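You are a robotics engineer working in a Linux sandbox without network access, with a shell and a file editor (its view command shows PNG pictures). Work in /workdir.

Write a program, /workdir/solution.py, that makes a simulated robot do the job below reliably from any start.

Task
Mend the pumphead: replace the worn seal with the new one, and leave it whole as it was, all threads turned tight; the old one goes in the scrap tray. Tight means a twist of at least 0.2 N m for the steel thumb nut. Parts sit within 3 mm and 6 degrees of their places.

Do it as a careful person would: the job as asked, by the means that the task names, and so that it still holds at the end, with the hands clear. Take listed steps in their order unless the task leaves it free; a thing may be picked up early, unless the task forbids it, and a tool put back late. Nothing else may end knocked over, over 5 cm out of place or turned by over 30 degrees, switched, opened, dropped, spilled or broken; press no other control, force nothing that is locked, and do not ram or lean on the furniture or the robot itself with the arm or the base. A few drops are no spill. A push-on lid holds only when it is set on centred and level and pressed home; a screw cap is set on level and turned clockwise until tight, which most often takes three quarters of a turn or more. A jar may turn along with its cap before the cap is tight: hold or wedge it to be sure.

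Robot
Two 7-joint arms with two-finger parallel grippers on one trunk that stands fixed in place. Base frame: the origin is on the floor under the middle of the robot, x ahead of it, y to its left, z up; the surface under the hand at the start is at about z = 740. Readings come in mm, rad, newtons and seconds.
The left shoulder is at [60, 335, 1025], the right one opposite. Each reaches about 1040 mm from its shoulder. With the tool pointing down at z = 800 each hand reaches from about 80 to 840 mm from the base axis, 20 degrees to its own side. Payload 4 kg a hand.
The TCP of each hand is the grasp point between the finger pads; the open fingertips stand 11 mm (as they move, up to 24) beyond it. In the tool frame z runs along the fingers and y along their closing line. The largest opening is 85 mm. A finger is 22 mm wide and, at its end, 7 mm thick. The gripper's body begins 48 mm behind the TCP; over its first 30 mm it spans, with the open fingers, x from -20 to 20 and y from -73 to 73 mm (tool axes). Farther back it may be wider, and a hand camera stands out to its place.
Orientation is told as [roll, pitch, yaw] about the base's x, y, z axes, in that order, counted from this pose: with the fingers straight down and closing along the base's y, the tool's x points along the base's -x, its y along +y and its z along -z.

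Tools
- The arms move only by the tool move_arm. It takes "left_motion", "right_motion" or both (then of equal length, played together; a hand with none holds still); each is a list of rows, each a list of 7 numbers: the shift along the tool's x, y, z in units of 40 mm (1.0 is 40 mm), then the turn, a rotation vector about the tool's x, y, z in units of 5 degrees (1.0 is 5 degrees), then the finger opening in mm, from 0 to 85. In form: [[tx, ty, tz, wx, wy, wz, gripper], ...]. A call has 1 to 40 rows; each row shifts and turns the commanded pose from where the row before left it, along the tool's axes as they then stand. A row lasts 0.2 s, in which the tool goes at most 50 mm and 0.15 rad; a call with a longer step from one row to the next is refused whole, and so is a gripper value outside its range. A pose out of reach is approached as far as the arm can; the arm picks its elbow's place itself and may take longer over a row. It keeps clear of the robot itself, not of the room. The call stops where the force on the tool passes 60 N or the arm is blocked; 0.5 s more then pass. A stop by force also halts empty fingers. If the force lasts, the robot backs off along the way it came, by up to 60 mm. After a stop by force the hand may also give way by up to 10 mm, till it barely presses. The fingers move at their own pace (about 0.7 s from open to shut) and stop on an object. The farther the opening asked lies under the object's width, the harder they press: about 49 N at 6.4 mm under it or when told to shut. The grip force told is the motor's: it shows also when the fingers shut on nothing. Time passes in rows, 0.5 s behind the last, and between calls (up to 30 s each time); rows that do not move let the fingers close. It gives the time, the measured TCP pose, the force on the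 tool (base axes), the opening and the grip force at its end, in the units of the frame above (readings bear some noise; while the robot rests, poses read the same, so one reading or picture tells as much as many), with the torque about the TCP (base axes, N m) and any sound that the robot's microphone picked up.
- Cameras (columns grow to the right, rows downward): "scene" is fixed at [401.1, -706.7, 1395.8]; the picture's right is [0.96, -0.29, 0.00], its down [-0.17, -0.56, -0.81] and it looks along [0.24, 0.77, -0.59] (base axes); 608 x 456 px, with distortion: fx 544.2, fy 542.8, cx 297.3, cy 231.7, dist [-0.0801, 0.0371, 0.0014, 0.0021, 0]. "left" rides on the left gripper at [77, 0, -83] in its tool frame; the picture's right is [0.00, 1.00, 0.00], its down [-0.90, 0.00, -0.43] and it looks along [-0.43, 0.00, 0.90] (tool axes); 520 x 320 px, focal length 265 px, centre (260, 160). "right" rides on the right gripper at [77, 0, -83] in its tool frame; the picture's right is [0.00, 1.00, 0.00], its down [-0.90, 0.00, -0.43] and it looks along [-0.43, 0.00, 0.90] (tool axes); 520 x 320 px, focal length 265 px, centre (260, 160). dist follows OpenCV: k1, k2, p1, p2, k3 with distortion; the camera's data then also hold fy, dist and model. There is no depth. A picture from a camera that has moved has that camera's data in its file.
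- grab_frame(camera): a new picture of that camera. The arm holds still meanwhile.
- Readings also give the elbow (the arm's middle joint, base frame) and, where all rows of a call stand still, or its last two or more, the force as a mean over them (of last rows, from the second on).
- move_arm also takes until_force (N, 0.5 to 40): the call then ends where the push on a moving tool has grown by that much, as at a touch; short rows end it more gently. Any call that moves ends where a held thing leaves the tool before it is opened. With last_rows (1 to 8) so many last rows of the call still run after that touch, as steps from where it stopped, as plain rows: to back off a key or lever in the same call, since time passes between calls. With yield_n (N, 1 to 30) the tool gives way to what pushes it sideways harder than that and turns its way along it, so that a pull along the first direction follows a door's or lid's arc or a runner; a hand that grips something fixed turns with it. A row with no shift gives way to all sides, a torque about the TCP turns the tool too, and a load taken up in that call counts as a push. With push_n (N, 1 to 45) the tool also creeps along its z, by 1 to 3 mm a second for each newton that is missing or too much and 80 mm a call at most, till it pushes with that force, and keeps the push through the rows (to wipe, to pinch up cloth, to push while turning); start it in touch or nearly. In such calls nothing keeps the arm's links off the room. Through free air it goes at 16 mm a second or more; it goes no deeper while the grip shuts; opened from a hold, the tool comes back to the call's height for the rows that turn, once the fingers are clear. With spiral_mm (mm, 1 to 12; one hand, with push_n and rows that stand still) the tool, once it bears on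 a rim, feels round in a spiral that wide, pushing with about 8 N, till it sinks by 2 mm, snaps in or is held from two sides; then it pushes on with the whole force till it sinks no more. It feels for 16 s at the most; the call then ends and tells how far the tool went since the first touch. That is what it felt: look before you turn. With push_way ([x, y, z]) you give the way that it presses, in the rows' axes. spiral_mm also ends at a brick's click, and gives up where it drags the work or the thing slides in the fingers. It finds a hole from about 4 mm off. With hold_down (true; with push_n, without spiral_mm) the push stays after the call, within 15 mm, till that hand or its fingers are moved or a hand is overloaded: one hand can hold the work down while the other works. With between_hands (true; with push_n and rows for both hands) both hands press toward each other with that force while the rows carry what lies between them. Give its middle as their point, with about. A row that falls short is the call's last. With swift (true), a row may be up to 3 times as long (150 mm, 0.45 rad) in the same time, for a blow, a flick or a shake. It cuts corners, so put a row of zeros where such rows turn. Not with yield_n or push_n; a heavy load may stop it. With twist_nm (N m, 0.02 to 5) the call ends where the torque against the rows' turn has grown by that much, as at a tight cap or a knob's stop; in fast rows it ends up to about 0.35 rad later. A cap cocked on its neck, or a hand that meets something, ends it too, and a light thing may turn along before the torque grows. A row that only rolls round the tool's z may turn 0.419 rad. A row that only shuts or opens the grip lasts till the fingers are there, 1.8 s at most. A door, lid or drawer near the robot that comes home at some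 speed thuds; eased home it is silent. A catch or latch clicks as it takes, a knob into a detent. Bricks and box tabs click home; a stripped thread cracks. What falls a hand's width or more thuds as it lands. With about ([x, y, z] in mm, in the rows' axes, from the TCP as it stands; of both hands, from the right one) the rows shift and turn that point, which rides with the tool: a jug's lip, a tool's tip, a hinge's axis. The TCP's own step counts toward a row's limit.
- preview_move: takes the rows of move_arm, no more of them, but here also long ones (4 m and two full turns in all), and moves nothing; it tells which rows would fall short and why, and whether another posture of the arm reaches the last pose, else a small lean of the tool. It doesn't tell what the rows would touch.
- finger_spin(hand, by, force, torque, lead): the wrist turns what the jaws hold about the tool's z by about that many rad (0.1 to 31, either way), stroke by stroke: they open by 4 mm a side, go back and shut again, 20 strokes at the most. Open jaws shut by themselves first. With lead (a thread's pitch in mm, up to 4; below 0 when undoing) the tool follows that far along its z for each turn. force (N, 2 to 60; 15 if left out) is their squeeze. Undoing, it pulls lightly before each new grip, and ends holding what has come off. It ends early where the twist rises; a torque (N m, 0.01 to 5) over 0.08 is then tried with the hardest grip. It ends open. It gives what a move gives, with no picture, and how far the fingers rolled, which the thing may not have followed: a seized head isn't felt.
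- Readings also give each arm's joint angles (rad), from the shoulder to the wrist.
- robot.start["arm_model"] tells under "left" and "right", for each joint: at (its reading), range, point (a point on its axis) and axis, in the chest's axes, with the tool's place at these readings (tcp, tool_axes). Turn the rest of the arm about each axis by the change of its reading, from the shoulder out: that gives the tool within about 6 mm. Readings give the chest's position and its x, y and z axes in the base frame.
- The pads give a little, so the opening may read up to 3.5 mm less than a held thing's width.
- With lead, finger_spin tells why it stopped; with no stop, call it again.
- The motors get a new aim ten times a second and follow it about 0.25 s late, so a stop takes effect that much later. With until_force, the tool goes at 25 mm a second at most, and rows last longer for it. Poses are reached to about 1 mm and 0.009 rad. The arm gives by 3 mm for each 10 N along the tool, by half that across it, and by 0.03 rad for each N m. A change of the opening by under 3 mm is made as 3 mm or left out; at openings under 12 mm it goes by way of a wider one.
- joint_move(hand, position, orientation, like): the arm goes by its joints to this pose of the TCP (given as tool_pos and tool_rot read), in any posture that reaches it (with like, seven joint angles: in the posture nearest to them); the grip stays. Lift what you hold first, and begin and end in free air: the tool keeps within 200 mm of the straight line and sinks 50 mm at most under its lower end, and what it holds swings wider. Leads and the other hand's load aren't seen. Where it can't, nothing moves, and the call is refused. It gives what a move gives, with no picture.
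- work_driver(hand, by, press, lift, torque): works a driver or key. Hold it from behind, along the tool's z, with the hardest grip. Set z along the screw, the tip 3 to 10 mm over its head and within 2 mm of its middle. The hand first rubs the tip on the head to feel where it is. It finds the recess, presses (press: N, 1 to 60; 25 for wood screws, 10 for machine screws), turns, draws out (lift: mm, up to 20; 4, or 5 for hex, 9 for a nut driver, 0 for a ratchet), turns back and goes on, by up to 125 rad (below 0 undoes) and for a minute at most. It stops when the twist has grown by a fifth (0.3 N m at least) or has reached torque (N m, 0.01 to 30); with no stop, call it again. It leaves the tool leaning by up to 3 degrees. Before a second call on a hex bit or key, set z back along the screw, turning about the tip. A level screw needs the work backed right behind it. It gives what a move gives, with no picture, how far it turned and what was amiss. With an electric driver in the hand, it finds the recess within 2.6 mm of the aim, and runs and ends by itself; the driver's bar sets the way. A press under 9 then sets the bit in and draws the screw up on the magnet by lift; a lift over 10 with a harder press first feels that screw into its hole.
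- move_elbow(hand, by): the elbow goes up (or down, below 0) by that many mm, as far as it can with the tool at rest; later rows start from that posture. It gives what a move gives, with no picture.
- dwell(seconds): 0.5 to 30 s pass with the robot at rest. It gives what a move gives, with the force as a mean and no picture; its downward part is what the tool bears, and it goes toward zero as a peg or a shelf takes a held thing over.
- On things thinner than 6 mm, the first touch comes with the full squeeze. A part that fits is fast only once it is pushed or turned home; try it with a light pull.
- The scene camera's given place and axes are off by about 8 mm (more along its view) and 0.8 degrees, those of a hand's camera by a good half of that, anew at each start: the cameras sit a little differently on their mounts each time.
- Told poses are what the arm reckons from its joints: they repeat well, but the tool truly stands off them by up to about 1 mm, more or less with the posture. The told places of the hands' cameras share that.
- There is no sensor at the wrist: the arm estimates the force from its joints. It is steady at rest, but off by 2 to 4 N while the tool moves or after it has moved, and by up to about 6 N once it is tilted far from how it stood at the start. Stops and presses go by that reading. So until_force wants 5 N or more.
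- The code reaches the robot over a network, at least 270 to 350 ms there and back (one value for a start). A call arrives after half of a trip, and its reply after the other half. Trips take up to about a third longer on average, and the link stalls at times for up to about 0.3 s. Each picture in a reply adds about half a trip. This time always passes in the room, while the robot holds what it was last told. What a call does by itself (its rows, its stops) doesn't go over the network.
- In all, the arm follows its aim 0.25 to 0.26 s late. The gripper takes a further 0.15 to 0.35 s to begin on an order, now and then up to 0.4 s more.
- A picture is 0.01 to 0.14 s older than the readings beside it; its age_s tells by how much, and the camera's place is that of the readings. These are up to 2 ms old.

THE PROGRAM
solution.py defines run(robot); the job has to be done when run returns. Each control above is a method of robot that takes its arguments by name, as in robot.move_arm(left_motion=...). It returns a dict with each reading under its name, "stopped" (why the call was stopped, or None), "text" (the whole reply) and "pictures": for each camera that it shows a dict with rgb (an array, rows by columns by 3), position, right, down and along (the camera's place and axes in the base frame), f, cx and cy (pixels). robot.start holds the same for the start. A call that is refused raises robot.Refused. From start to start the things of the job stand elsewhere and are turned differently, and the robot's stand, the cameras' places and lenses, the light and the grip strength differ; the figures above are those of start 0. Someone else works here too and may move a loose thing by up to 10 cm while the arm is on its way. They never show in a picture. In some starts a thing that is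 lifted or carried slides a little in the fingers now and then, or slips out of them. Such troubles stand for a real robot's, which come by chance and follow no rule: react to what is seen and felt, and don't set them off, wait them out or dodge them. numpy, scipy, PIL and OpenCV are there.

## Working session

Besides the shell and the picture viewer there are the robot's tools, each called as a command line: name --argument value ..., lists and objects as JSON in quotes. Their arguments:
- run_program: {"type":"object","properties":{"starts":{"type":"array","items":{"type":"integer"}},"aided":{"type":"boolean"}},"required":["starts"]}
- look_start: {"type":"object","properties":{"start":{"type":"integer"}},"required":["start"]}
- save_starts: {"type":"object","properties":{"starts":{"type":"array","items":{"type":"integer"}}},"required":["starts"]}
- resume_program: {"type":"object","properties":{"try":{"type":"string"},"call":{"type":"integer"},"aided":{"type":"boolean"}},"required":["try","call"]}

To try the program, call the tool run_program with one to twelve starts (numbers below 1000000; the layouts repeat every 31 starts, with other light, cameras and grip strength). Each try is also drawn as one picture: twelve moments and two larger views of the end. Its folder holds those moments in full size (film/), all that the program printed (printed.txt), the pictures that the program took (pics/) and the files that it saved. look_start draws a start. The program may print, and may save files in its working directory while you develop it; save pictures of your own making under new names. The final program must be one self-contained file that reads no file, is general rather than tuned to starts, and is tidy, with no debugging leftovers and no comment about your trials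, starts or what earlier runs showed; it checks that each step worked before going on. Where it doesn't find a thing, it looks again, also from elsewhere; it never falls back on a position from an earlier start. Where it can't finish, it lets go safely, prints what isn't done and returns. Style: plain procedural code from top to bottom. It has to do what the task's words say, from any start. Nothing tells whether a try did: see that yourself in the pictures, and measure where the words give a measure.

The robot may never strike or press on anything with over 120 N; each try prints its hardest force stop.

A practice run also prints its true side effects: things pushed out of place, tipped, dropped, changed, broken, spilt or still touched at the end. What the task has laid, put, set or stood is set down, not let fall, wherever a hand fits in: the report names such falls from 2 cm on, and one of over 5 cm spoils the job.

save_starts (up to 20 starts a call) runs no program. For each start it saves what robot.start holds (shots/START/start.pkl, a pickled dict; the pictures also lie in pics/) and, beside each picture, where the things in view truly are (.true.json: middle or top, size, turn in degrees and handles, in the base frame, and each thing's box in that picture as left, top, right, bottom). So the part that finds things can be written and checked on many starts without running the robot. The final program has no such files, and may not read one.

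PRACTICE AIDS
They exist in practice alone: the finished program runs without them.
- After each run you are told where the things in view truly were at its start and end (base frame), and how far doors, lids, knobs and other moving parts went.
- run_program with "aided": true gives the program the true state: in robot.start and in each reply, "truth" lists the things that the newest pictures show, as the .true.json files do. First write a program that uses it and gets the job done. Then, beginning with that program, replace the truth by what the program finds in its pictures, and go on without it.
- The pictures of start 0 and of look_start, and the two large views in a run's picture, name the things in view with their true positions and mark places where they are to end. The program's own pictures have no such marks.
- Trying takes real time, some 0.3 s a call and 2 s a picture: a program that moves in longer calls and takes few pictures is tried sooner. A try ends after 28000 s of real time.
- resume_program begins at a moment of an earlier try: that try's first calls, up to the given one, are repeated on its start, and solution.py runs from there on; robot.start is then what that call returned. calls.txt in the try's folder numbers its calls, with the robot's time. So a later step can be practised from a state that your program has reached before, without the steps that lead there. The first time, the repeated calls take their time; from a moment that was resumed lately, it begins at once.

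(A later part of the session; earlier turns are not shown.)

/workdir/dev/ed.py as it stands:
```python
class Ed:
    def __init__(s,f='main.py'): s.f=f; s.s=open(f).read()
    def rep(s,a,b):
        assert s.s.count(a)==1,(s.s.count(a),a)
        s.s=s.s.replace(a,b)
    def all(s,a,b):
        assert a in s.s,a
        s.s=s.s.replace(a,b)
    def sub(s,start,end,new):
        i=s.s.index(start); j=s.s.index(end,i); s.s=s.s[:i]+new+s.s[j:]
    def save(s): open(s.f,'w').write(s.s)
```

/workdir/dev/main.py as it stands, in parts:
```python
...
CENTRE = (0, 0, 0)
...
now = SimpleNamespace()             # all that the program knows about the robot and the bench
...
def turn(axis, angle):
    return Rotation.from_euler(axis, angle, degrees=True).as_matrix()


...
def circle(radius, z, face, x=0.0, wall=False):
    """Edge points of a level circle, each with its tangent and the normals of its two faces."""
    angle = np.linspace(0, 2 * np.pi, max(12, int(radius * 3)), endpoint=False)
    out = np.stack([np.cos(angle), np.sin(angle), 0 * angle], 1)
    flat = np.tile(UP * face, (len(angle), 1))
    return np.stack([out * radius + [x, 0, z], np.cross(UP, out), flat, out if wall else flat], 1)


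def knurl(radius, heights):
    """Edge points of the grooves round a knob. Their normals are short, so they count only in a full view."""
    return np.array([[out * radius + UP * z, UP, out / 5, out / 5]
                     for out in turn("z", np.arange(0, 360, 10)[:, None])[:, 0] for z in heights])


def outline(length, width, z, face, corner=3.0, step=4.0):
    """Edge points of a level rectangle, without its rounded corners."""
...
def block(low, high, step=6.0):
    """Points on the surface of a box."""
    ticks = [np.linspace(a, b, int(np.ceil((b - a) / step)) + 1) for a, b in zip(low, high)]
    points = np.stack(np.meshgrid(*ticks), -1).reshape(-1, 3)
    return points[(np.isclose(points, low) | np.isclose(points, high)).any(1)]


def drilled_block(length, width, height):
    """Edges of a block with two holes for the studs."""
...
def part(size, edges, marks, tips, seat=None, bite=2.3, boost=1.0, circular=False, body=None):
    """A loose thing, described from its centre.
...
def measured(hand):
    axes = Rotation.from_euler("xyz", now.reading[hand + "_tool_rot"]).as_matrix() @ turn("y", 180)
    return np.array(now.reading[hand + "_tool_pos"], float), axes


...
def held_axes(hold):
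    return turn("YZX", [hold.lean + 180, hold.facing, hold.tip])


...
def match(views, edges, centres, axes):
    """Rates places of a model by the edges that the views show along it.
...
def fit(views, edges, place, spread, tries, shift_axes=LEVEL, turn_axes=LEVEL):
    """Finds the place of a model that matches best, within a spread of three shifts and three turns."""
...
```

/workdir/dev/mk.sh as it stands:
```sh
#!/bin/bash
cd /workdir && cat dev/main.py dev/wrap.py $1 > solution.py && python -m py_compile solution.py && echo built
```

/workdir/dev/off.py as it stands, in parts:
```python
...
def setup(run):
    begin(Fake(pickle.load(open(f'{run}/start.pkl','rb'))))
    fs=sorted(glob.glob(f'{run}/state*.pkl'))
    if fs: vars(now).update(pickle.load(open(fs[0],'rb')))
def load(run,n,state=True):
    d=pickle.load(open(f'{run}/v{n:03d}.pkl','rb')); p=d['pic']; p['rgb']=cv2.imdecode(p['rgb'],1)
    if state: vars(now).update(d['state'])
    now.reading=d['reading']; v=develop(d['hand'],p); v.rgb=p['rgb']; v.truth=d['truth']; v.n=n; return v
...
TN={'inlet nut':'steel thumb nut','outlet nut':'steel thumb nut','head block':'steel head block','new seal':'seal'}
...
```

View /workdir/dev/o.png

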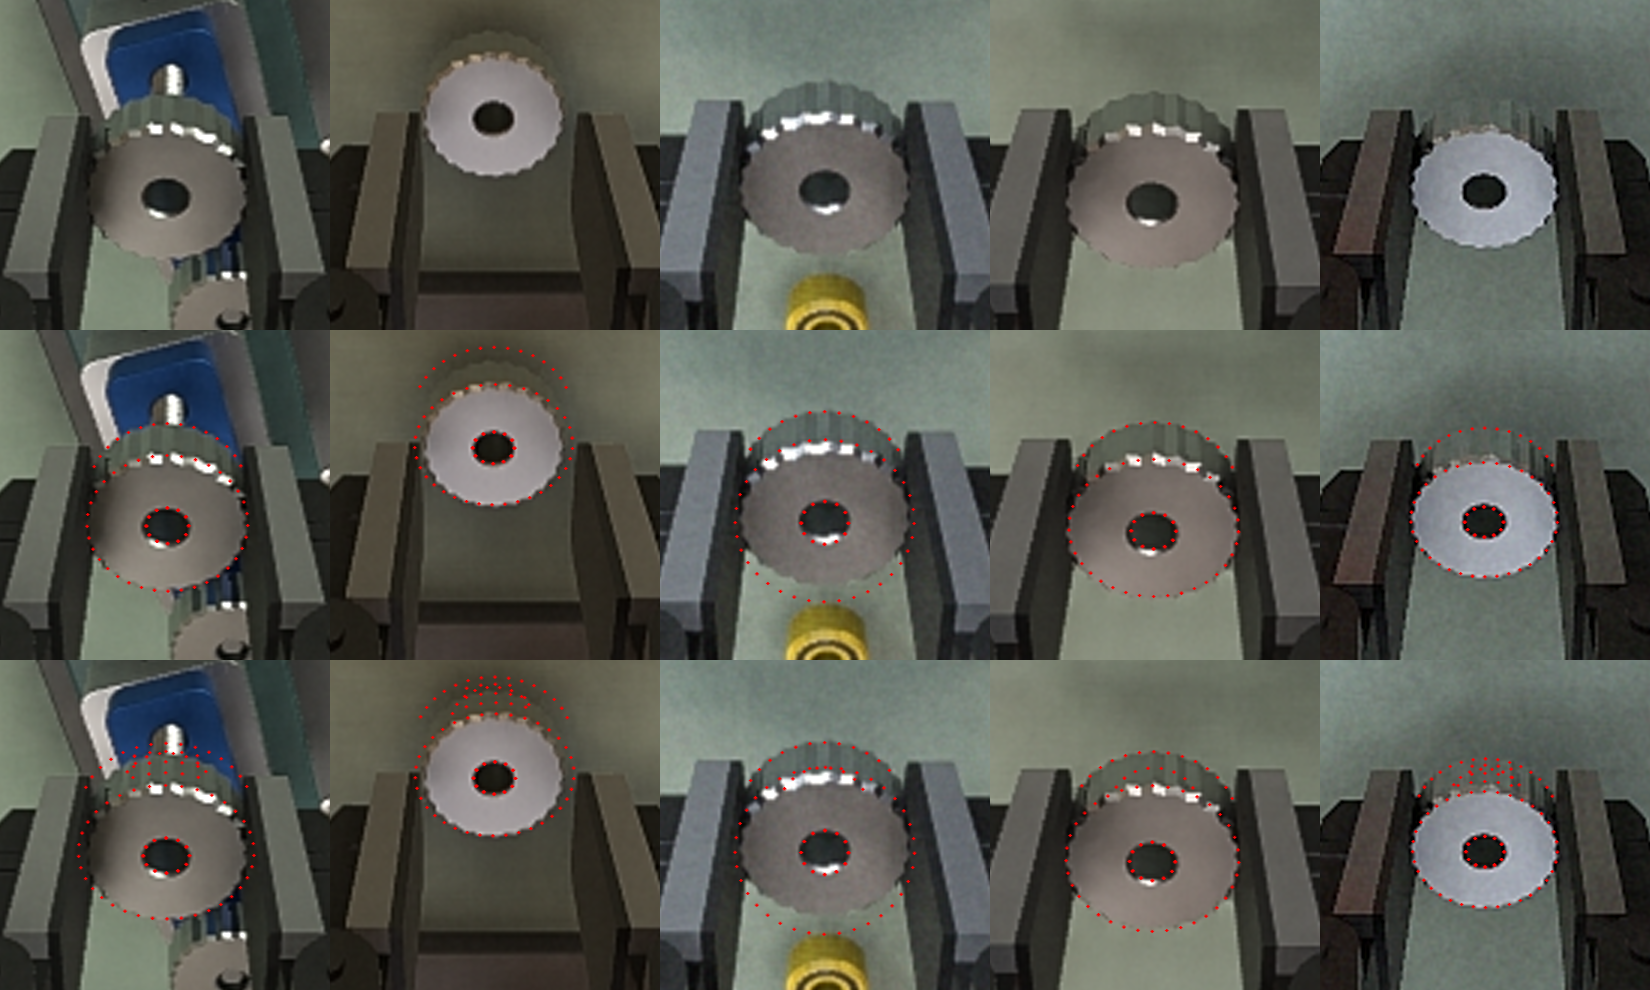

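```bash
cd /workdir/dev; cat > e.py <<'E'
from ed import Ed
e=Ed()
e.sub('def part(size','BOARD = (170','''def part(size, edges, marks, tips, seat=None, bite=2.3, boost=1.0, circular=False, body=None, texture=()):
    """A loose thing, described from its centre.

    The marks tell which colour it shows where, and it is spotted by the first of them. It can lie
    tipped about its x axis by any of the tips. Its seat is counted from the pump's foot, and the
    fingertips reach past its centre by the bite. It is measured by its edges and sought by its
    features, which include its texture; the boost makes up for those that are mostly hidden.
    """
    size, edges = np.array(size, float), np.vstack(edges)
    colour, mark = next(iter(marks.items()), (None, CENTRE))
    body = np.vstack(body) if body else edges[:, 0] if circular else block(-size / 2, size / 2)
    return SimpleNamespace(size=size, edges=edges, features=np.vstack([edges, *texture]), marks=marks, colour=colour,
                           mark=np.array(mark, float), tips=tips, seat=seat, bite=bite, boost=boost,
                           circular=circular, body=body)


def thumb_nut(x):
    edges = [NUT_TOP, circle(12.9, -1.5, -1, wall=True), circle(7, -7.5, -1),
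             circle(3.2, 7.5, 1), circle(3.2, -7.5, -1), circle(3.3, -7.5, -1)]  # the dark hole counts twice
    return part((26, 26, 15), edges, {}, (0, 45, 90, 180), (x, 0, 102.5), bite=4.0, boost=1.75, circular=True,
                texture=[knurl(12.9, (0.5, 3, 5.5))])


NUT_TOP = np.vstack([circle(3.3, 7.5, 1), circle(12.3, 7.5, 1, wall=True)])
SEAL = [circle(3.3, 4.5, 1), circle(5.3, 4.5, 1), circle(6.9, 4.5, 1), circle(8.9, 4.5, 1, wall=True),
        circle(8.7, -4.5, -1, wall=True), circle(3.3, -4.5, -1)]
PORTS = [circle(4.8, out, 1, wall=True) @ turn("y", way) for way in (90, -90) for out in (43, 50)]
PARTS = {
    "inlet nut": thumb_nut(25),
    "outlet nut": thumb_nut(-25),
    "clamp bar": part((70, 22, 9), [drilled_block(69.5, 21.6, 9)], {"blue": CENTRE}, (0, 90), (0, 0, 90.5)),
    "head block": part((100, 34, 30), [drilled_block(69.9, 33.8, 30), circle(9.2, -15, -1), *PORTS],
                       {"blue": (46, 0, 0), "red": (-46, 0, 0)}, (0, 90, -90, 180), (0, 0, 71), bite=6.0, boost=1.25,
                       body=[block((-35, -17, -15), (35, 17, 15)), block((-50, -5, -5), (50, 5, 5))]),
    "worn seal": part((18, 18, 9), SEAL, {"brown": CENTRE}, (0, 45, 90, 180), (0, 0, 68.5), circular=True),
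    "new seal": part((18, 18, 9), SEAL, {"yellow": CENTRE}, (0, 45, 90, 180), (0, 0, 68.5), circular=True),
    "scrap tray": part((120, 90, 22), [outline(119.5, 89.5, 11, 1, 10), outline(115, 85.5, 11, 1, 10)],
                       {"red": CENTRE}, (0,)),
}
''')
i=e.s.index('def identify'); j=e.s.index('def confirm')
e.s=e.s[:i]+e.s[i:j].replace('thing.edges','thing.features')+e.s[j:]
e.save()
E
PYTHONPATH=. python e.py; grep -n "features" main.py | cut -c1-140; cd ..; grep -h "measure_hold" runs/02[23]*/printed.txt runs/034*/printed.txt | python -c "
import sys,re,numpy as np,collections
R=collections.defaultdict(list)
for l in sys.stdin:
    m=re.match(r'\s+measure_hold: (\w+ \w+) off \[(.*?)\] lean (\S+) TRUE.*tilt (\S+) err \[(.*?)\]',l)
    if not m: continue
    R[m.group(1).replace('inlet','').replace('outlet','')].append((np.array(m.group(2).split(),float),float(m.group(3)),m.group(4),np.array(m.group(5).split(),float)))
for k,v in R.items():
    print(k,len(v),'median off',np.median([x[0] for x in v],0))
    med=np.median([x[0] for x in v],0)
    for o,l,t,e in v:
        if np.linalg.norm(e)>3 or abs(o[0])>2.2 or abs(o[2]-med[2])>2: print('    ',o,l,'true tilt',t,'err',e)
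"
```

```text
119:    features, which include its texture; the boost makes up for those that are mostly hidden.
124:    return SimpleNamespace(size=size, edges=edges, features=np.vstack([edges, *texture]), marks=marks, colour=colour,
674:        fits.append(fit([view], thing.features, (seat + UP * 25, axes), (3, 3, 26, 0, 0, 3), 3000))
675:    edges = shifted(thing.features, -thing.mark)
723:    fits = [fit(views, thing.features, guess.place, (4, 4, 5, wobble, wobble, 4), 3000) for guess in guesses]
726:        fits.append(fit(views, thing.features, (centre, LEVEL), (4, 4, 4, 180, 180, 180), 20000))
730:    found = fit(views, thing.features, fits[0].place, (1, 1, 2, 4, 4, 2), 1000)
734:    level = fit(views, thing.features, (centre, turn("z", heading(axes[:, 0]))), (2, 2, 4, 0, 0, 2), 1000)
 nut 76 median off [-0.45  0.   19.8 ]
     [-3.5 -0.  24.7] 1.9 true tilt 0 err [-0.8 -2.6 -3.3]
     [-1.1 -0.  23.8] 1.6 true tilt 0 err [ 1.9 -0.6 -2.8]
     [-1.2  0.  19.8] 0.0 true tilt 1 err [ 2.   1.9 -1.2]
     [-1.  -0.  22.6] 0.8 true tilt 0 err [ 0.9  0.3 -0.5]
     [ 8.4 -0.  30.6] 7.7 true tilt 0 err [-7.8 -0.6 15.7]
     [ 2.4 -0.  16.7] -12.4 true tilt 0 err [1.4 1.1 4.2]
     [ 1.2 -0.  25.8] -148.8 true tilt 105 err [ 0.9 -0.4 -5.3]
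     [-1.4  0.  24.9] 4.2 true tilt 0 err [-1.7 -1.  -3. ]
clamp bar 41 median off [-0.6  0.  21.2]
     [-1.   0.  21.2] 0.0 true tilt 0 err [ 0.6  2.9 -1.5]
     [-0.9  0.  24.8] -0.2 true tilt 0 err [ 0.1 -1.  -0. ]
     [-1.9 -0.  25.7] -1.7 true tilt 0 err [ 0.7 -1.9 -4.4]
     [-1.4  0.  24.6] -1.0 true tilt 0 err [ 0.8 -1.3 -3.2]
     [-1.1  0.  26. ] -2.7 true tilt 0 err [-0.   1.9 -2.3]
head block 40 median off [-0.5  0.  17.1]
     [-0.8 -0.  17.1] 0.0 true tilt 0 err [-0.7 -0.9 -2.8]
     [-2.4  0.  26.1] -59.8 true tilt 15 err [ 0.4  0.5 -1.1]
worn seal 20 median off [-1.2  0.  21.4]
     [-2.5 -0.  21.4] 0.0 true tilt 0 err [ 0.1 -1.9 -1.9]
     [-1.3 -0.  21.4] 0.0 true tilt 16 err [ 0.2  2.5 -2.3]
     [-2.5 -0.  23.5] 5.3 true tilt 0 err [ 0.7 -1.9 -1.8]
     [-2.6  0.  21.4] 0.0 true tilt 0 err [ 0.9 -2.7 -2.1]
     [-3.5  0.  27.5] 3.3 true tilt 0 err [ 1.9 -3.6 -6.1]
     [ 0.8  0.  30.5] -152.5 true tilt 150 err [ 2.3  5.2 -6.7]
     [-2.7 -0.  21.9] 0.0 true tilt 0 err [-0.4 -2.  -1.8]
new seal 27 median off [-0.3  0.  21.4]
     [-3.9  0.  27.9] 16.5 true tilt 5 err [ 0.   4.9 -5.6]
     [-4.1  0.  28.1] 6.5 true tilt 0 err [ 2.8  2.2 -5.9]
     [-1.3 -0.  21.4] 0.0 true tilt 0 err [ 0.   1.1 -2.8]
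     [-2.9  0.  21.4] 0.0 true tilt 0 err [-0.  -2.7 -1.8]
     [10.2 -0.  21.8] -68.6 true tilt 25 err [-1.1  0.2 -1.3]
     [ 1.7 -0.  17.9] 5.1 true tilt 1 err [-0.8  1.1  1.2]
```

```bash
cd /workdir/dev; cat > t6.py <<'E'
from off import *
import os,re
R=[]
for run in sorted(glob.glob('/workdir/runs/0[123]*')):
    if not os.path.exists(run+'/printed.txt'): continue
    n=0
    for l in open(run+'/printed.txt'):
        m=re.match(r'\s+\[(\d+)\] picture',l)
        if m: n=int(m.group(1))
        m=re.match(r'\s+measure_hold: (\w+ \w+) off \[(.*?)\] lean (\S+)',l)
        if not m: continue
        try: d=pickle.load(open(f'{run}/v{n:03d}.pkl','rb'))
        except Exception: continue
        hold=d['state'].get('hold'); name=m.group(1)
        if not hold or not d['truth'] or not hasattr(hold,'offset'): continue
        now.reading=d['reading']; pos,ax=measured(d['hand'])
        ts=[o for o in d['truth'] if o['name']==TN.get(name,name)]
        if not ts: continue
        t=min(ts,key=lambda o:np.linalg.norm(np.array(o['centre'])-pos)); off=ax.T@(np.array(t['centre'])-pos)
        R.append((os.path.basename(run),n,name,np.array(hold.offset),getattr(hold,'lean',0),off,t['tilt'],np.array(m.group(2).split(),float),float(m.group(3))))
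print(len(R))
pickle.dump(R,open('holds.pkl','wb'))
for r in R:
    if abs(r[4])<1 and (np.linalg.norm((r[5]-r[3])[[0,2]])>3 or r[6] not in (0,1,2,180)): print(r[0],r[1],r[2],'true-nominal',r[5]-r[3],'tilt',r[6],'est',r[7]-r[3],r[8])
E
python t6.py
```

```text
456
021_start1 216 head block true-nominal [-1.1  0.4 -1. ] tilt 57 est [-1.8  0.   0. ] -0.3
021_start10 199 head block true-nominal [ 0.1 -0.1  4.7] tilt 1 est [-0.2 -0.   5.3] -0.8
021_start13 296 head block true-nominal [-0.5 -0.8  4. ] tilt 0 est [-0.5  0.   4.5] -0.2
021_start3 220 worn seal true-nominal [-0.8 -0.8 -1.2] tilt 8 est [-0.7 -0.   0. ] 0.0
021_start4 212 worn seal true-nominal [ 0.5 -0.1 -0.5] tilt 8 est [-0.3 -0.   0. ] 0.0
021_start4 278 head block true-nominal [-0.3  0.   3.1] tilt 0 est [ 0.1 -0.   2.1] -0.2
021_start6 370 head block true-nominal [-0.1 -0.4  5.2] tilt 1 est [-0.6  0.   4.2] -1.1
022_start1 213 worn seal true-nominal [-0.6  0.  -0.4] tilt 8 est [-1.5  0.   1.4] 4.0
023_start16 237 new seal true-nominal [ 1.2  0.  -1.1] tilt 3 est [ 0.4 -0.   0. ] 0.0
023_start18 220 worn seal true-nominal [-0.7  0.7 -1.9] tilt 8 est [-1.9  0.   0. ] 0.0
023_start20 198 clamp bar true-nominal [ 3.2  0.7 -0.3] tilt 1 est [ 0.5  0.  -0. ] 0.0
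023_start20 235 worn seal true-nominal [ 1.3  1.4 -1.7] tilt 16 est [-1.3 -0.   0. ] 0.0
023_start23 161 outlet nut true-nominal [ 0.5  0.7 25.8] tilt 0 est [ 8.4 -0.  10.1] 7.7
023_start23 281 clamp bar true-nominal [ 0.1 -0.1  3.6] tilt 0 est [-0.9  0.   3.6] -0.2
023_start7 226 worn seal true-nominal [ 0.6  0.  -0.1] tilt 8 est [-0.8  0.   0. ] 0.0
024_start24 361 head block true-nominal [ 0.3 -0.6  1. ] tilt 33 est [-0.  0. -0.] -0.5
024_start24 455 head block true-nominal [ 0.7  0.6 -2.3] tilt 33 est [-0.  0. -0.] -0.2
024_start24 536 head block true-nominal [ 0.4  0.  -3.4] tilt 33 est [-0.  0. -0.] -0.4
024_start24 604 head block true-nominal [ 1.   0.  -2.5] tilt 33 est [-0.  0. -0.] 0.0
024_start24 631 head block true-nominal [ 1.1  0.2 -2. ] tilt 33 est [-0.  0. -0.] 0.3
024_start24 712 head block true-nominal [ 1.4  0.4 -2.6] tilt 33 est [-0.  0. -0.] 1.0
024_start24 739 head block true-nominal [ 0.6  0.3 -1.9] tilt 33 est [-0.  0. -0.] -0.1
024_start27 254 worn seal true-nominal [-0.9 -1.4 -1.6] tilt 16 est [-0.7  0.   0. ] 0.0
024_start27 290 new seal true-nominal [-0.2 -1.3 -3.1] tilt 0 est [-1.1  0.   0. ] 0.0
024_start29 312 head block true-nominal [ 0.9 -0.1 -0.3] tilt 123 est [0.5 0.  0. ] -0.1
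024_start29 329 head block true-nominal [ 1.  -0.6 -1. ] tilt 123 est [-0.2 -0.  -0. ] -0.5
024_start29 346 head block true-nominal [-0.  -1.1 -0.6] tilt 123 est [-0.2 -0.  -0. ] -0.7
024_start29 363 head block true-nominal [-0.4 -0.1 -0.8] tilt 123 est [-0.6  0.  -0. ] -0.2
024_start29 390 head block true-nominal [-0.7 -0.1 -0.1] tilt 122 est [ 0.1 -0.  -0. ] -0.3
024_start29 407 head block true-nominal [-0.2  0.4  0.2] tilt 123 est [ 0.1  0.  -0. ] -0.2
024_start29 424 head block true-nominal [-0.1 -0.2 -0.4] tilt 123 est [ 0.7 -0.  -0. ] -0.8
024_start29 441 head block true-nominal [-0.5  0.1  0. ] tilt 123 est [-0.7  0.  -0. ] -0.0
024_start29 458 head block true-nominal [-0.7 -0.2  1.5] tilt 122 est [-1.4 -0.   2.6] 1.7
024_start29 475 head block true-nominal [-0.2 -0.8 -1.1] tilt 123 est [-0.3 -0.  -0. ] -0.5
024_start29 492 head block true-nominal [-1.3 -0.1  0. ] tilt 123 est [-0.9  0.  -0. ] -0.2
024_start29 509 head block true-nominal [-1.1 -0.9  0.5] tilt 123 est [-1.8 -0.   2.1] -0.3
032_start41 441 clamp bar true-nominal [-0.1 -1.5  0.7] tilt 3 est [ 0.6 -0.  -0. ] 0.0
034_start61 304 new seal true-nominal [ 0.4  0.5 -4.4] tilt 1 est [ 1.7 -0.  -5.6] 5.1
```

```bash
cd /workdir/dev; cat > t7.py <<'E'
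from off import *
import os
R=pickle.load(open('holds.pkl','rb'))
R=[r for r in R if np.linalg.norm(r[5]-r[3])<12 and not (r[2]=='head block' and r[6]>20) and (r[0]>='022' or r[5][2]-r[3][2]>3 or abs(r[7]-r[3])[2]>.3)]
out=[];cur=None
for r in R[int(sys.argv[1])::2]:
    run='/workdir/runs/'+r[0]
    try:
        if run!=cur: setup(run); cur=run
    except KeyError: continue
    v=load(run,r[1]); hold=now.hold
    for k in ('tip','facing'): setattr(hold,k,getattr(hold,k,0))
    E=PARTS[hold.name].edges; pos,ax=measured(v.hand); place=pos+ax@hold.offset,ax@held_axes(hold)
    fs=[fit([v],E,place,s,t,ax,ax) for s,t in (((2.5,1.5,0,0,0,0),200),((0,1.5,7,0,8,0),2000),((9,1.5,7,0,25,0),15000))]
    out.append((r,[(f.gain,f.quality,ax.T@(f.place[0]-pos),Rotation.from_matrix(f.place[1]@place[1].T).as_rotvec(degrees=True)@ax[:,1]) for f in fs]))
    pickle.dump(out,open(f'h{sys.argv[1]}.pkl','wb'))
print(len(out))
E
export OMP_NUM_THREADS=1; (timeout 560 python t7.py 0 &) ; timeout 560 python t7.py 1; sleep 10
cat > t8.py <<'E'
from off import *
O=pickle.load(open('h0.pkl','rb'))+pickle.load(open('h1.pkl','rb'))
print(len(O))
def old(f): return f[2] if f[2][0]>1.2*f[0][0] else f[0]
def mk(a,b):
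    return lambda f: max(zip((1,a,b),f),key=lambda x:x[1][0]/x[0])[1]
for nm,sel in [('old',old)]+[(f'{a},{b}',mk(a,b)) for a,b in ((1.1,1.3),(1.15,1.4),(1.2,1.4),(1.2,1.5),(1.2,1.7),(1.1,1.5))]:
    e=np.array([(sel(f)[2]-r[5])[[0,2]] for r,f in O])
    print(nm,'x>2.5',(abs(e[:,0])>2.5).sum(),'x>3.5',(abs(e[:,0])>3.5).sum(),'z>2.5',(abs(e[:,1])>2.5).sum(),'z>4',(abs(e[:,1])>4).sum(),'rms',np.sqrt((e**2).mean(0)).round(2).tolist())
for r,f in O:
    if f[2][0]>1.2*f[0][0] or r[5][2]-r[3][2]>2.5: print(r[0][4:],r[1],r[2][:6],'T',(r[5]-r[3])[[0,2]],f'L{r[4]:.0f}',' | '.join(f"{g/f[0][0]:.2f} {(o-r[3])[[0,2]]} {l:.0f}" for g,q,o,l in f))
E
python t8.py
```

```text
142
142
284
old x>2.5 18 x>3.5 5 z>2.5 20 z>4 6 rms [1.22, 1.39]
1.1,1.3 x>2.5 11 x>3.5 2 z>2.5 11 z>4 2 rms [1.08, 1.15]
1.15,1.4 x>2.5 12 x>3.5 2 z>2.5 10 z>4 2 rms [1.07, 1.12]
1.2,1.4 x>2.5 12 x>3.5 2 z>2.5 9 z>4 2 rms [1.05, 1.1]
1.2,1.5 x>2.5 10 x>3.5 1 z>2.5 8 z>4 1 rms [1.01, 1.04]
1.2,1.7 x>2.5 9 x>3.5 0 z>2.5 7 z>4 0 rms [0.98, 1.01]
1.1,1.5 x>2.5 8 x>3.5 0 z>2.5 9 z>4 0 rms [1.0, 1.07]
start0 203 head b T [ 0.8 -0.3] L0 1.00 [-0.4  0. ] 0 | 1.48 [ 0.  -0.6] -1 | 1.49 [ 0.3 -1. ] -1
start10 180 clamp  T [0.5 1.8] L0 1.00 [1.8 0. ] 0 | 1.58 [-0.   2.4] -0 | 1.58 [0.1 2.3] 0
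start13 296 head b T [-0.5  4. ] L0 1.00 [ 0.9 -0. ] 0 | 5.38 [0.  3.8] 0 | 5.56 [-0.5  4.4] -0
start19 221 worn s T [ 0.1 -0.1] L0 1.00 [-0.2 -0. ] 0 | 1.26 [ 0.  -0.3] 11 | 1.25 [-0.6  0.5] 10
start6 370 head b T [-0.1  5.2] L0 1.00 [2.2 0. ] 0 | 2.59 [-0.   3.3] -1 | 2.75 [-0.6  4.1] -1
start1 213 worn s T [-0.6 -0.4] L0 1.00 [-0.5 -0. ] 0 | 1.16 [-0.  -0.4] 5 | 1.24 [-2.   2.2] 4
start2 221 worn s T [0.6 0. ] L0 1.00 [-0.9 -0. ] 0 | 1.08 [ 0.  -1.1] -9 | 1.20 [-2.3  2.4] 4
start22 233 new se T [ 0.9 -1.1] L9 1.00 [-0.3 -0. ] 0 | 1.15 [0.  0.1] 5 | 1.22 [-3.3  5.3] 7
start11 293 clamp  T [-0.6 -1.4] L0 1.00 [-1.1 -0. ] 0 | 1.27 [-0.  -1.7] -0 | 1.28 [-0.5 -1.2] -1
start12 195 head b T [ 0.1 -0.8] L0 1.00 [-0.4 -0. ] 0 | 1.64 [-0.  -1.1] -1 | 1.66 [ 0.2 -1.5] -1
start12 269 clamp  T [ 1.  -0.9] L0 1.00 [-0.3 -0. ] 0 | 1.21 [ 0.  -0.6] -1 | 1.21 [-0.2 -0.3] -1
start15 196 head b T [-0.5 -1. ] L0 1.00 [-0.9 -0. ] 0 | 1.31 [-0.  -1.2] 0 | 1.32 [-0.1 -1.1] -0
start16 195 head b T [-0.8 -0.9] L0 1.00 [-1.1  0. ] 0 | 1.08 [ 0.  -1.8] -0 | 1.25 [-0.9 -0.7] -1
start18 163 outlet T [-0.8  0.9] L0 1.00 [-0.6  0. ] 0 | 1.15 [ 0. -3.] -10 | 1.28 [-3.   3.7] 3
start20 171 outlet T [-0.5  0.5] L0 1.00 [1.6 0. ] 0 | 1.24 [0.  2.2] 3 | 1.24 [0.7 1.3] 3
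start21 227 worn s T [-0.5  0.3] L0 1.00 [-1.6  0. ] 0 | 1.14 [-0. -1.] 7 | 1.36 [-2.5  2.1] 6
start7 111 inlet  T [0.6 0.4] L0 1.00 [ 1.4 -0. ] 0 | 1.22 [-0.   2.2] 2 | 1.22 [-0.   2.4] 3
start24 97 inlet  T [1.1 0.1] L0 1.00 [ 2.4 -0. ] 0 | 1.32 [-0.   3.1] 1 | 1.35 [0.6 2.4] 2
start26 322 clamp  T [ 0.7 -1.1] L-6 1.00 [-1.2 -0. ] 0 | 1.35 [-0.  -2.3] -1 | 1.44 [-1.4 -0.7] -3
start35 310 head b T [0.2 2.1] L-60 1.00 [2.1 0. ] 0 | 1.41 [-0.   3.2] 1 | 1.77 [0.8 2.3] 1
start48 185 clamp  T [-0.  -0.4] L0 1.00 [ 0.7 -0. ] 0 | 1.39 [0.  1.4] 0 | 1.47 [-1.4  3.3] -1
start48 221 worn s T [ 0.4 -0.5] L0 1.00 [0.5 0. ] 0 | 1.07 [0.  1.1] 3 | 1.21 [-4.2  7.3] 6
start50 1332 clamp  T [0.9 2. ] L0 1.00 [1.4 0. ] 0 | 1.20 [-0.   2.6] -1 | 1.28 [-1.8  5.5] -4
start0 303 outlet T [-3.  -1.2] L-149 1.00 [-3.2  0. ] 0 | 0.94 [-0.  -5.8] 5 | 1.26 [-4.5  2.1] 2
start1 157 outlet T [0.8 1.1] L0 1.00 [0.7 0. ] 0 | 1.31 [-0.   1.5] 5 | 1.37 [-0.8  2.3] 3
start10 199 head b T [0.1 4.7] L0 1.00 [1.2 0. ] 0 | 13.82 [-0.  5.] -1 | 14.00 [-0.3  5.4] -1
start3 199 head b T [1.3 0.3] L0 1.00 [-0.8 -0. ] 0 | 1.36 [-0.  -1.5] -0 | 1.39 [-0.3 -1.1] -1
start4 278 head b T [-0.3  3.1] L0 1.00 [1.2 0. ] 0 | 1.83 [-0.  2.] -0 | 1.86 [-0.4  2.5] -1
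start2 284 head b T [-0.4 -0.8] L0 1.00 [-1.7 -0. ] 0 | 0.89 [-0. -2.] 1 | 1.23 [-1.1 -0.9] -0
start11 195 head b T [-0.9 -1.3] L0 1.00 [-1.3 -0. ] 0 | 1.35 [-0. -2.] 0 | 1.42 [-0.4 -1.6] -0
start11 241 new se T [-0.6  0.8] L0 1.00 [-0.4  0. ] 0 | 1.13 [ 0.  -0.5] 3 | 1.21 [-4.3  7. ] 7
start15 250 head b T [-0.3  1.2] L0 1.00 [-0.3  0. ] 0 | 1.04 [ 0.  -0.3] 1 | 1.20 [-1.  1.] 0
start18 182 clamp  T [-1.3  0.5] L0 1.00 [-0.7  0. ] 0 | 1.04 [-0.  -0.9] 2 | 1.23 [-1.4  1.3] -0
start21 161 outlet T [-0.4  1.6] L0 1.00 [ 0.5 -0. ] 0 | 1.18 [-0.   1.1] 3 | 1.24 [-1.9  3.3] 2
start23 281 clamp  T [0.1 3.6] L0 1.00 [ 2.2 -0. ] 0 | 1.75 [0.  2.1] 1 | 1.80 [-0.6  3.1] 0
start7 280 clamp  T [0.9 0.7] L0 1.00 [0.3 0. ] 0 | 1.22 [0.  0.8] 1 | 1.22 [-0.   0.8] 0
start24 158 outlet T [2.  0.1] L0 1.00 [ 3.4 -0. ] 0 | 1.14 [-0.   4.1] 1 | 1.23 [1.6 2.2] 2
start24 230 worn s T [-0.7  1.7] L-144 1.00 [-0.6 -0. ] 0 | 1.05 [-0. -0.] -6 | 1.43 [-5.1  7.6] -10
start26 289 head b T [-1.3  2.3] L0 1.00 [0.5 0. ] 0 | 1.41 [0.  1.3] -0 | 1.43 [-0.1  1.4] -0
start29 172 clamp  T [0.3 1.4] L0 1.00 [1. 0.] 0 | 1.23 [-0.   1.5] -0 | 1.29 [-1.7  4. ] -2
start30 428 inlet  T [0.6 1.3] L-149 1.00 [ 0.6 -0. ] 0 | 1.14 [-0.   1.9] -3 | 1.25 [-1.8  4.5] -4
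start35 325 head b T [0.3 1.4] L0 1.00 [ 0.5 -0. ] 0 | 1.19 [0.  0.9] -0 | 1.26 [-0.7  1.8] -1
start40 191 head b T [2.1 1. ] L0 1.00 [1.1 0. ] 0 | 1.17 [-0.   1.6] -0 | 1.25 [0.6 1. ] 0
start44 784 inlet  T [-2.2  2.6] L42 1.00 [ 0.3 -0. ] 0 | 1.58 [-0. -0.] -1 | 1.97 [-5.2  5.9] -2
start48 310 clamp  T [-0.  -0.3] L0 1.00 [0.6 0. ] 0 | 1.36 [0.  1.1] 1 | 1.39 [-0.9  2.3] -1
start50 2818 outlet T [-1.5  1.1] L40 1.00 [ 0. -0.] 0 | 1.22 [-0. -1.] -3 | 1.24 [-0.8 -0.1] -4
start53 726 worn s T [0.8 0.9] L-145 1.00 [ 0.3 -0. ] 0 | 1.46 [0.  0.4] -5 | 1.88 [-3.5  5.3] -7
start53 1273 new se T [ 1.3 -0.3] L-79 1.00 [-0.2 -0. ] 0 | 1.22 [ 0.  -0.7] 10 | 1.22 [-0.7  0.6] 11
start56 405 outlet T [-1.6 -0.1] L-149 1.00 [-2.4 -0. ] 0 | 1.60 [ 0.  -3.7] 4 | 1.61 [-4.7  4.1] -0
start61 95 inlet  T [0.6 1.4] L0 1.00 [ 0.9 -0. ] 0 | 1.25 [-0.   2.3] 4 | 1.24 [-1.2  4. ] 4
start61 304 new se T [ 0.4 -4.4] L0 1.00 [-2.2  0. ] 0 | 1.23 [-0.  -2.8] 4 | 1.23 [ 1.  -4.5] 4
```

```bash
cd /workdir/dev; cat > e.py <<'E'
from ed import Ed
e=Ed()
e.sub('''    steady = fit([view], edges, place, (2.5''','''    if found.quality > 0.2:
        hold.offset''','''    steady = fit([view], edges, place, (2.5, 1.5, 0, 0, 0, 0), 200, axes, axes)
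    sagged = fit([view], edges, place, (0, 1.5, 7, 0, 8, 0), 2000, axes, axes)
    slid = fit([view], edges, place, (9, 1.5, 7, 0, 25, 0), 15000, axes, axes)
    found = (steady, sagged, slid)[np.argmax([steady.gain, sagged.gain / 1.15, slid.gain / 1.7])]
''')
e.rep('''    """Finds how the part sits between the fingers now."""''','''    """Finds how the part sits between the fingers now. The more it would have moved, the better it must fit."""''')
e.save()
E
PYTHONPATH=. python e.py; cp main.py main_v7.py; ./mk.sh
```

```text
built
```

run_program --starts '[100,101,102,103,104,105,106,107,108,109,110,111]' --aided true

```text
start 100: the program ran to its end; ended at 1130 s after 442 calls; force stops 0; side effects: none; picture: runs/035_start100/film.png
truly, at the start (base frame, mm): wash housing middle [638.0, 50.0, 789.0], turned -90.0 degrees; seal middle [485.0, 47.0, 744.0], turned 61.0 degrees; steel head block middle [638.0, 50.0, 811.0], turned -90.0 degrees; clamp bar middle [638.0, 50.0, 830.0], turned -90.0 degrees; steel thumb nut middle [638.0, 75.0, 842.0], turned -90.0 degrees; steel thumb nut middle [638.0, 25.0, 842.0], turned -90.0 degrees; scrap top [611.0, -161.0, 744.0], turned -79.0 degrees; dark parts board middle [623.0, 305.0, 746.0], turned -118.0 degrees; scrap tray middle [611.0, -161.0, 751.0], turned -79.0 degrees
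truly, at the end (base frame, mm): wash housing middle [638.0, 50.0, 789.0], turned -90.0 degrees; steel head block middle [638.0, 50.0, 811.0], turned -90.0 degrees; clamp bar middle [638.0, 50.0, 830.0], turned -90.0 degrees; steel thumb nut middle [638.0, 75.0, 842.0], turned 5.0 degrees; steel thumb nut middle [638.0, 25.0, 842.0], turned -140.0 degrees; worn seal middle [611.0, -161.0, 748.0], turned -85.0 degrees; scrap top [612.0, -162.0, 744.0], turned -79.0 degrees; red fitting middle [452.0, 687.0, 747.0], turned 90.0 degrees; dark parts board middle [623.0, 305.0, 746.0], turned -118.0 degrees; manifold lid middle [638.0, -760.0, 768.0], turned -180.0 degrees; scrap tray middle [612.0, -162.0, 751.0], turned -79.0 degrees
                                                                                                                                                                                                                                                                                                                                                                                                                                                                                                                                                                                                                                                                                                                                                                                                                                                                                                                                                                                                                                                                                                                                                                                                                                                                                                                                                                                                                                                                                                                                                                                                                                                                                                                        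                                                                                                                                                                                                                                                                                                                                                                                                                                                                                                                                                                                                                                                                                                                                                                                                                                                                          .

start 101: the program ran to its end; ended at 1059 s after 453 calls; force stops 0; side effects: none; picture: runs/035_start101/film.png
truly, at the start (base frame, mm): wash housing middle [638.0, -100.0, 789.0], turned -90.0 degrees; seal middle [508.0, -143.0, 744.0], turned 161.0 degrees; steel head block middle [638.0, -100.0, 811.0], turned -90.0 degrees; clamp bar middle [638.0, -100.0, 830.0], turned -90.0 degrees; steel thumb nut middle [638.0, -75.0, 842.0], turned -90.0 degrees; steel thumb nut middle [638.0, -125.0, 842.0], turned -90.0 degrees; scrap top [604.0, -263.0, 744.0], turned -77.0 degrees; dark parts board middle [544.0, 141.0, 746.0], turned -105.0 degrees; pump leaflet middle [861.0, 10.0, 873.0], turned -99.0 degrees; scrap tray middle [604.0, -263.0, 751.0], turned -77.0 degrees
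truly, at the end (base frame, mm): wash housing middle [638.0, -100.0, 789.0], turned -90.0 degrees; seal middle [638.0, -99.0, 808.0], turned 166.0 degrees; steel head block middle [639.0, -100.0, 811.0], turned -90.0 degrees; clamp bar middle [638.0, -99.0, 830.0], turned -90.0 degrees; steel thumb nut middle [638.0, -75.0, 842.0], turned -170.0 degrees; steel thumb nut middle [638.0, -125.0, 842.0], turned -131.0 degrees; worn seal middle [604.0, -261.0, 748.0], turned -90.0 degrees; scrap top [604.0, -263.0, 744.0], turned -77.0 degrees; scrap tray middle [604.0, -263.0, 751.0], turned -77.0 degrees; dark parts board middle [544.0, 141.0, 746.0], turned -105.0 degrees
                                                                                                                                                                                                                                                                                                                                                                                                                                                                                                                                                                                                                                                                                                                                                                                                                                                                                                                                                                                                                                                                                                                                                                                                                                                                                                                                                                                                                                                                                                                                                                                                                                                                                                                                                                                      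                                                                                                                                                                                                                                                                                                                                                                                                                                                                                                                                                                                                                                                                                                                                                                                                            .

start 102: the program ran to its end; ended at 1151 s after 463 calls; force stops 0; side effects: none; picture: runs/035_start102/film.png
truly, at the start (base frame, mm): wash housing middle [638.0, 50.0, 789.0], turned -90.0 degrees; seal middle [587.0, 36.0, 749.0], turned 87.0 degrees; steel head block middle [638.0, 50.0, 811.0], turned -90.0 degrees; clamp bar middle [638.0, 50.0, 830.0], turned -90.0 degrees; steel thumb nut middle [638.0, 75.0, 842.0], turned -90.0 degrees; steel thumb nut middle [638.0, 25.0, 842.0], turned -90.0 degrees; scrap top [611.0, -88.0, 744.0], turned -88.0 degrees; dark parts board middle [506.0, 282.0, 746.0], turned -128.0 degrees; scrap tray middle [611.0, -88.0, 751.0], turned -88.0 degrees; pump leaflet middle [858.0, 69.0, 873.0], turned -90.0 degrees
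truly, at the end (base frame, mm): wash housing middle [638.0, 50.0, 789.0], turned -90.0 degrees; steel head block middle [638.0, 50.0, 811.0], turned -90.0 degrees; clamp bar middle [639.0, 50.0, 830.0], turned -90.0 degrees; steel thumb nut middle [638.0, 75.0, 842.0], turned 118.0 degrees; steel thumb nut middle [638.0, 25.0, 842.0], turned 163.0 degrees; worn seal middle [610.0, -89.0, 748.0], turned -96.0 degrees; scrap top [611.0, -88.0, 744.0], turned -88.0 degrees; dark parts board middle [506.0, 282.0, 746.0], turned -128.0 degrees; manifold lid middle [638.0, -760.0, 768.0], turned -180.0 degrees
                                                                                                                                                                                                                                                                                                                                                                                                                                                                                                                                                                                                                                                                                                                                                                                                                                                                                                                                                                                                                                                                                                                                                                                                                                                                                                                                                                                                                                                                                                                                                                                                                                                                                                                                                                                                                                                        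                                                                                                                                                                                                                                                                                                                                                                                                                                                                                                                                                                                                                                                                                                                                          .

start 103: the program ran to its end; ended at 1314 s after 514 calls; force stops 0; side effects: none; picture: runs/035_start103/film.png
truly, at the start (base frame, mm): wash housing middle [688.0, -100.0, 789.0], turned -90.0 degrees; seal middle [644.0, -111.0, 752.0], turned 69.0 degrees; steel head block middle [688.0, -100.0, 811.0], turned -90.0 degrees; clamp bar middle [688.0, -100.0, 830.0], turned -90.0 degrees; steel thumb nut middle [688.0, -75.0, 842.0], turned -90.0 degrees; steel thumb nut middle [688.0, -125.0, 842.0], turned -90.0 degrees; scrap top [658.0, -276.0, 744.0], turned -60.0 degrees; dark parts board middle [711.0, 136.0, 746.0], turned -98.0 degrees; scrap tray middle [658.0, -276.0, 751.0], turned -60.0 degrees
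truly, at the end (base frame, mm): wash housing middle [688.0, -100.0, 789.0], turned -90.0 degrees; steel head block middle [688.0, -100.0, 811.0], turned -90.0 degrees; clamp bar middle [688.0, -100.0, 830.0], turned 90.0 degrees; steel thumb nut middle [688.0, -75.0, 842.0], turned 151.0 degrees; steel thumb nut middle [688.0, -125.0, 842.0], turned -3.0 degrees; worn seal middle [659.0, -276.0, 748.0], turned -90.0 degrees; scrap top [658.0, -276.0, 744.0], turned -60.0 degrees; red fitting middle [502.0, 537.0, 747.0], turned 90.0 degrees; scrap tray middle [658.0, -276.0, 751.0], turned -60.0 degrees
                                                                                                                                                                                                                                                                                                                                                                                                                                                                                                                                                                                                                                                                                                                                                                                                                                                                                                                                                                                                                                                                                                                                                                                                                                                                                                                                                                                                                                                                                                                                                                                                                                                                                                                                                                                                                                                         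                                                                                                                                                                                                                                                                                                                                                                                                                                                                                                                                                                                                                                                                                                                                         .

start 104: the program ran to its end; ended at 1244 s after 501 calls; force stops 0; side effects: none; picture: runs/035_start104/film.png
truly, at the start (base frame, mm): wash housing middle [688.0, -100.0, 789.0], turned -90.0 degrees; seal middle [551.0, 249.0, 744.0], turned 117.0 degrees; steel head block middle [688.0, -100.0, 811.0], turned -90.0 degrees; clamp bar middle [688.0, -100.0, 830.0], turned -90.0 degrees; steel thumb nut middle [688.0, -75.0, 842.0], turned -90.0 degrees; steel thumb nut middle [688.0, -125.0, 842.0], turned -90.0 degrees; scrap top [633.0, -288.0, 744.0], turned -74.0 degrees; scrap tray middle [633.0, -288.0, 751.0], turned -74.0 degrees; dark parts board middle [618.0, 90.0, 746.0], turned -85.0 degrees
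truly, at the end (base frame, mm): seal middle [688.0, -99.0, 808.0], turned 102.0 degrees; worn seal middle [633.0, -287.0, 748.0], turned -90.0 degrees; scrap top [633.0, -288.0, 744.0], turned -74.0 degrees; red fitting middle [502.0, 537.0, 747.0], turned 90.0 degrees; scrap tray middle [633.0, -288.0, 751.0], turned -74.0 degrees
                                                                                                                                                                                                                                                                                                                                                                                                                                                                                                                                                                                                                                                                                                                                                                                                                                                                                                                                                                                                                                                                                                                                                                                                                                                                                                                                                                                                                                                                                                                                                                                                                                                                                                                                                                                                                                                                                                                                                                                                                                                                                                                                              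                                                                                                                                                                                                                                                                                                                                                                                                                                                    .

start 105: the program ran to its end; ended at 1168 s after 474 calls; force stops 0; side effects: none; picture: runs/035_start105/film.png
truly, at the start (base frame, mm): wash housing middle [638.0, -50.0, 789.0], turned -90.0 degrees; seal middle [502.0, 299.0, 744.0], turned -93.0 degrees; steel head block middle [638.0, -50.0, 811.0], turned -90.0 degrees; clamp bar middle [638.0, -50.0, 830.0], turned -90.0 degrees; steel thumb nut middle [638.0, -25.0, 842.0], turned -90.0 degrees; steel thumb nut middle [638.0, -75.0, 842.0], turned -90.0 degrees; scrap top [539.0, -227.0, 744.0], turned -124.0 degrees; dark parts board middle [672.0, 149.0, 746.0], turned -99.0 degrees; scrap tray middle [539.0, -227.0, 751.0], turned -124.0 degrees
truly, at the end (base frame, mm): wash housing middle [638.0, -50.0, 789.0], turned -90.0 degrees; steel head block middle [639.0, -50.0, 811.0], turned -90.0 degrees; steel thumb nut middle [638.0, -25.0, 842.0], turned -161.0 degrees; steel thumb nut middle [638.0, -75.0, 842.0], turned -170.0 degrees; scrap tray middle [539.0, -227.0, 751.0], turned -124.0 degrees
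                                                                                                                                                                                                                                                                                                                                                                                                                                                                                                                                                                                                                                                                                                                                                                                                                                                                                                                                                                                                                                                                                                                                                                                                                                                                                                                                                                                                                                                                                                                                                                                                                                                                                                                                                                                                                                                                                                                                                                                                                                                                                                                                                                                                                                                                                                                                                                                                                                                                                                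                                                                                                  .

start 106: the program ran to its end; ended at 1140 s after 470 calls; force stops 0; side effects: none; picture: runs/035_start106/film.png
truly, at the start (base frame, mm): wash housing middle [638.0, -100.0, 789.0], turned -90.0 degrees; seal middle [555.0, 207.0, 749.0], turned -116.0 degrees; steel head block middle [638.0, -100.0, 811.0], turned -90.0 degrees; clamp bar middle [638.0, -100.0, 830.0], turned -90.0 degrees; steel thumb nut middle [638.0, -75.0, 842.0], turned -90.0 degrees; steel thumb nut middle [638.0, -125.0, 842.0], turned -90.0 degrees; scrap top [594.0, -271.0, 744.0], turned -105.0 degrees; scrap tray middle [594.0, -271.0, 751.0], turned -105.0 degrees; dark parts board middle [659.0, 133.0, 746.0], turned -91.0 degrees
truly, at the end (base frame, mm): wash housing middle [639.0, -100.0, 789.0], turned -90.0 degrees; steel head block middle [638.0, -100.0, 811.0], turned -90.0 degrees; clamp bar middle [639.0, -100.0, 830.0], turned -90.0 degrees; steel thumb nut middle [638.0, -75.0, 842.0], turned -150.0 degrees; steel thumb nut middle [638.0, -125.0, 842.0], turned -117.0 degrees; worn seal middle [594.0, -270.0, 748.0], turned -90.0 degrees; scrap top [594.0, -271.0, 744.0], turned -105.0 degrees; red fitting middle [452.0, 537.0, 747.0], turned 90.0 degrees; scrap tray middle [594.0, -271.0, 751.0], turned -105.0 degrees
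                                                                                                                                                                                                                                                                                                                                                                                                                                                                                                                                                                                                                                                                                                                                                                                                                                                                                                                                                                                                                                                                                                                                                                                                                                                                                                                                                                                                                                                                                                                                                                                                                                                                                                                                                                                                                                                                                                                                                                                                                                                                                                                                                                                                                                                                                                                                                                                                                                                                                                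                                                                                                  .

start 107: the program ran to its end; ended at 1170 s after 473 calls; force stops 0; side effects: none; picture: runs/035_start107/film.png
truly, at the start (base frame, mm): wash housing middle [638.0, -50.0, 789.0], turned -90.0 degrees; seal middle [586.0, 181.0, 752.0], turned -129.0 degrees; steel head block middle [638.0, -50.0, 811.0], turned -90.0 degrees; clamp bar middle [638.0, -50.0, 830.0], turned -90.0 degrees; steel thumb nut middle [638.0, -25.0, 842.0], turned -90.0 degrees; steel thumb nut middle [638.0, -75.0, 842.0], turned -90.0 degrees; scrap top [577.0, -261.0, 744.0], turned -87.0 degrees; dark parts board middle [556.0, 173.0, 746.0], turned -117.0 degrees; scrap tray middle [577.0, -261.0, 751.0], turned -87.0 degrees
truly, at the end (base frame, mm): wash housing middle [638.0, -50.0, 789.0], turned -90.0 degrees; steel head block middle [638.0, -50.0, 811.0], turned -89.0 degrees; clamp bar middle [639.0, -50.0, 830.0], turned -90.0 degrees; steel thumb nut middle [638.0, -25.0, 842.0], turned -136.0 degrees; steel thumb nut middle [638.0, -75.0, 842.0], turned -78.0 degrees; worn seal middle [576.0, -260.0, 748.0], turned -95.0 degrees; scrap top [577.0, -261.0, 744.0], turned -87.0 degrees; scrap tray middle [577.0, -261.0, 751.0], turned -87.0 degrees; dark parts board middle [556.0, 173.0, 746.0], turned -117.0 degrees
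                                                                                                                                                                                                                                                                                                                                                                                                                                                                                                                                                                                                                                                                                                                                                                                                                                                                                                                                                                                                                                                                                                                                                                                                                                                                                                                                                                                                                                                                                                                                                                                                                                                                                                                                                                                                                                                                                                                                                                                                                                                                                                                                                                                                                                                                                                                                                                                                                                                                                                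                                                                                                  .

start 108: the program ran to its end; ended at 1096 s after 462 calls; force stops 0; side effects: none; picture: runs/035_start108/film.png
truly, at the start (base frame, mm): wash housing middle [638.0, -50.0, 789.0], turned -90.0 degrees; seal middle [757.0, 239.0, 744.0], turned -139.0 degrees; steel head block middle [638.0, -50.0, 811.0], turned -90.0 degrees; clamp bar middle [638.0, -50.0, 830.0], turned -90.0 degrees; steel thumb nut middle [638.0, -25.0, 842.0], turned -90.0 degrees; steel thumb nut middle [638.0, -75.0, 842.0], turned -90.0 degrees; scrap top [632.0, -237.0, 744.0], turned -99.0 degrees; scrap tray middle [632.0, -237.0, 751.0], turned -99.0 degrees; dark parts board middle [595.0, 149.0, 746.0], turned -88.0 degrees
truly, at the end (base frame, mm): wash housing middle [638.0, -50.0, 789.0], turned -90.0 degrees; backup ring middle [638.0, -50.0, 800.0], turned -90.0 degrees; seal middle [638.0, -49.0, 808.0], turned -133.0 degrees; steel head block middle [639.0, -50.0, 811.0], turned -90.0 degrees; clamp bar middle [638.0, -50.0, 830.0], turned -89.0 degrees; steel thumb nut middle [638.0, -25.0, 842.0], turned -137.0 degrees; steel thumb nut middle [638.0, -75.0, 842.0], turned -108.0 degrees; worn seal middle [632.0, -236.0, 748.0], turned -90.0 degrees; scrap top [632.0, -237.0, 744.0], turned -99.0 degrees; red fitting middle [452.0, 587.0, 747.0], turned 90.0 degrees; scrap tray middle [632.0, -237.0, 751.0], turned -99.0 degrees; dark parts board middle [595.0, 149.0, 746.0], turned -88.0 degrees
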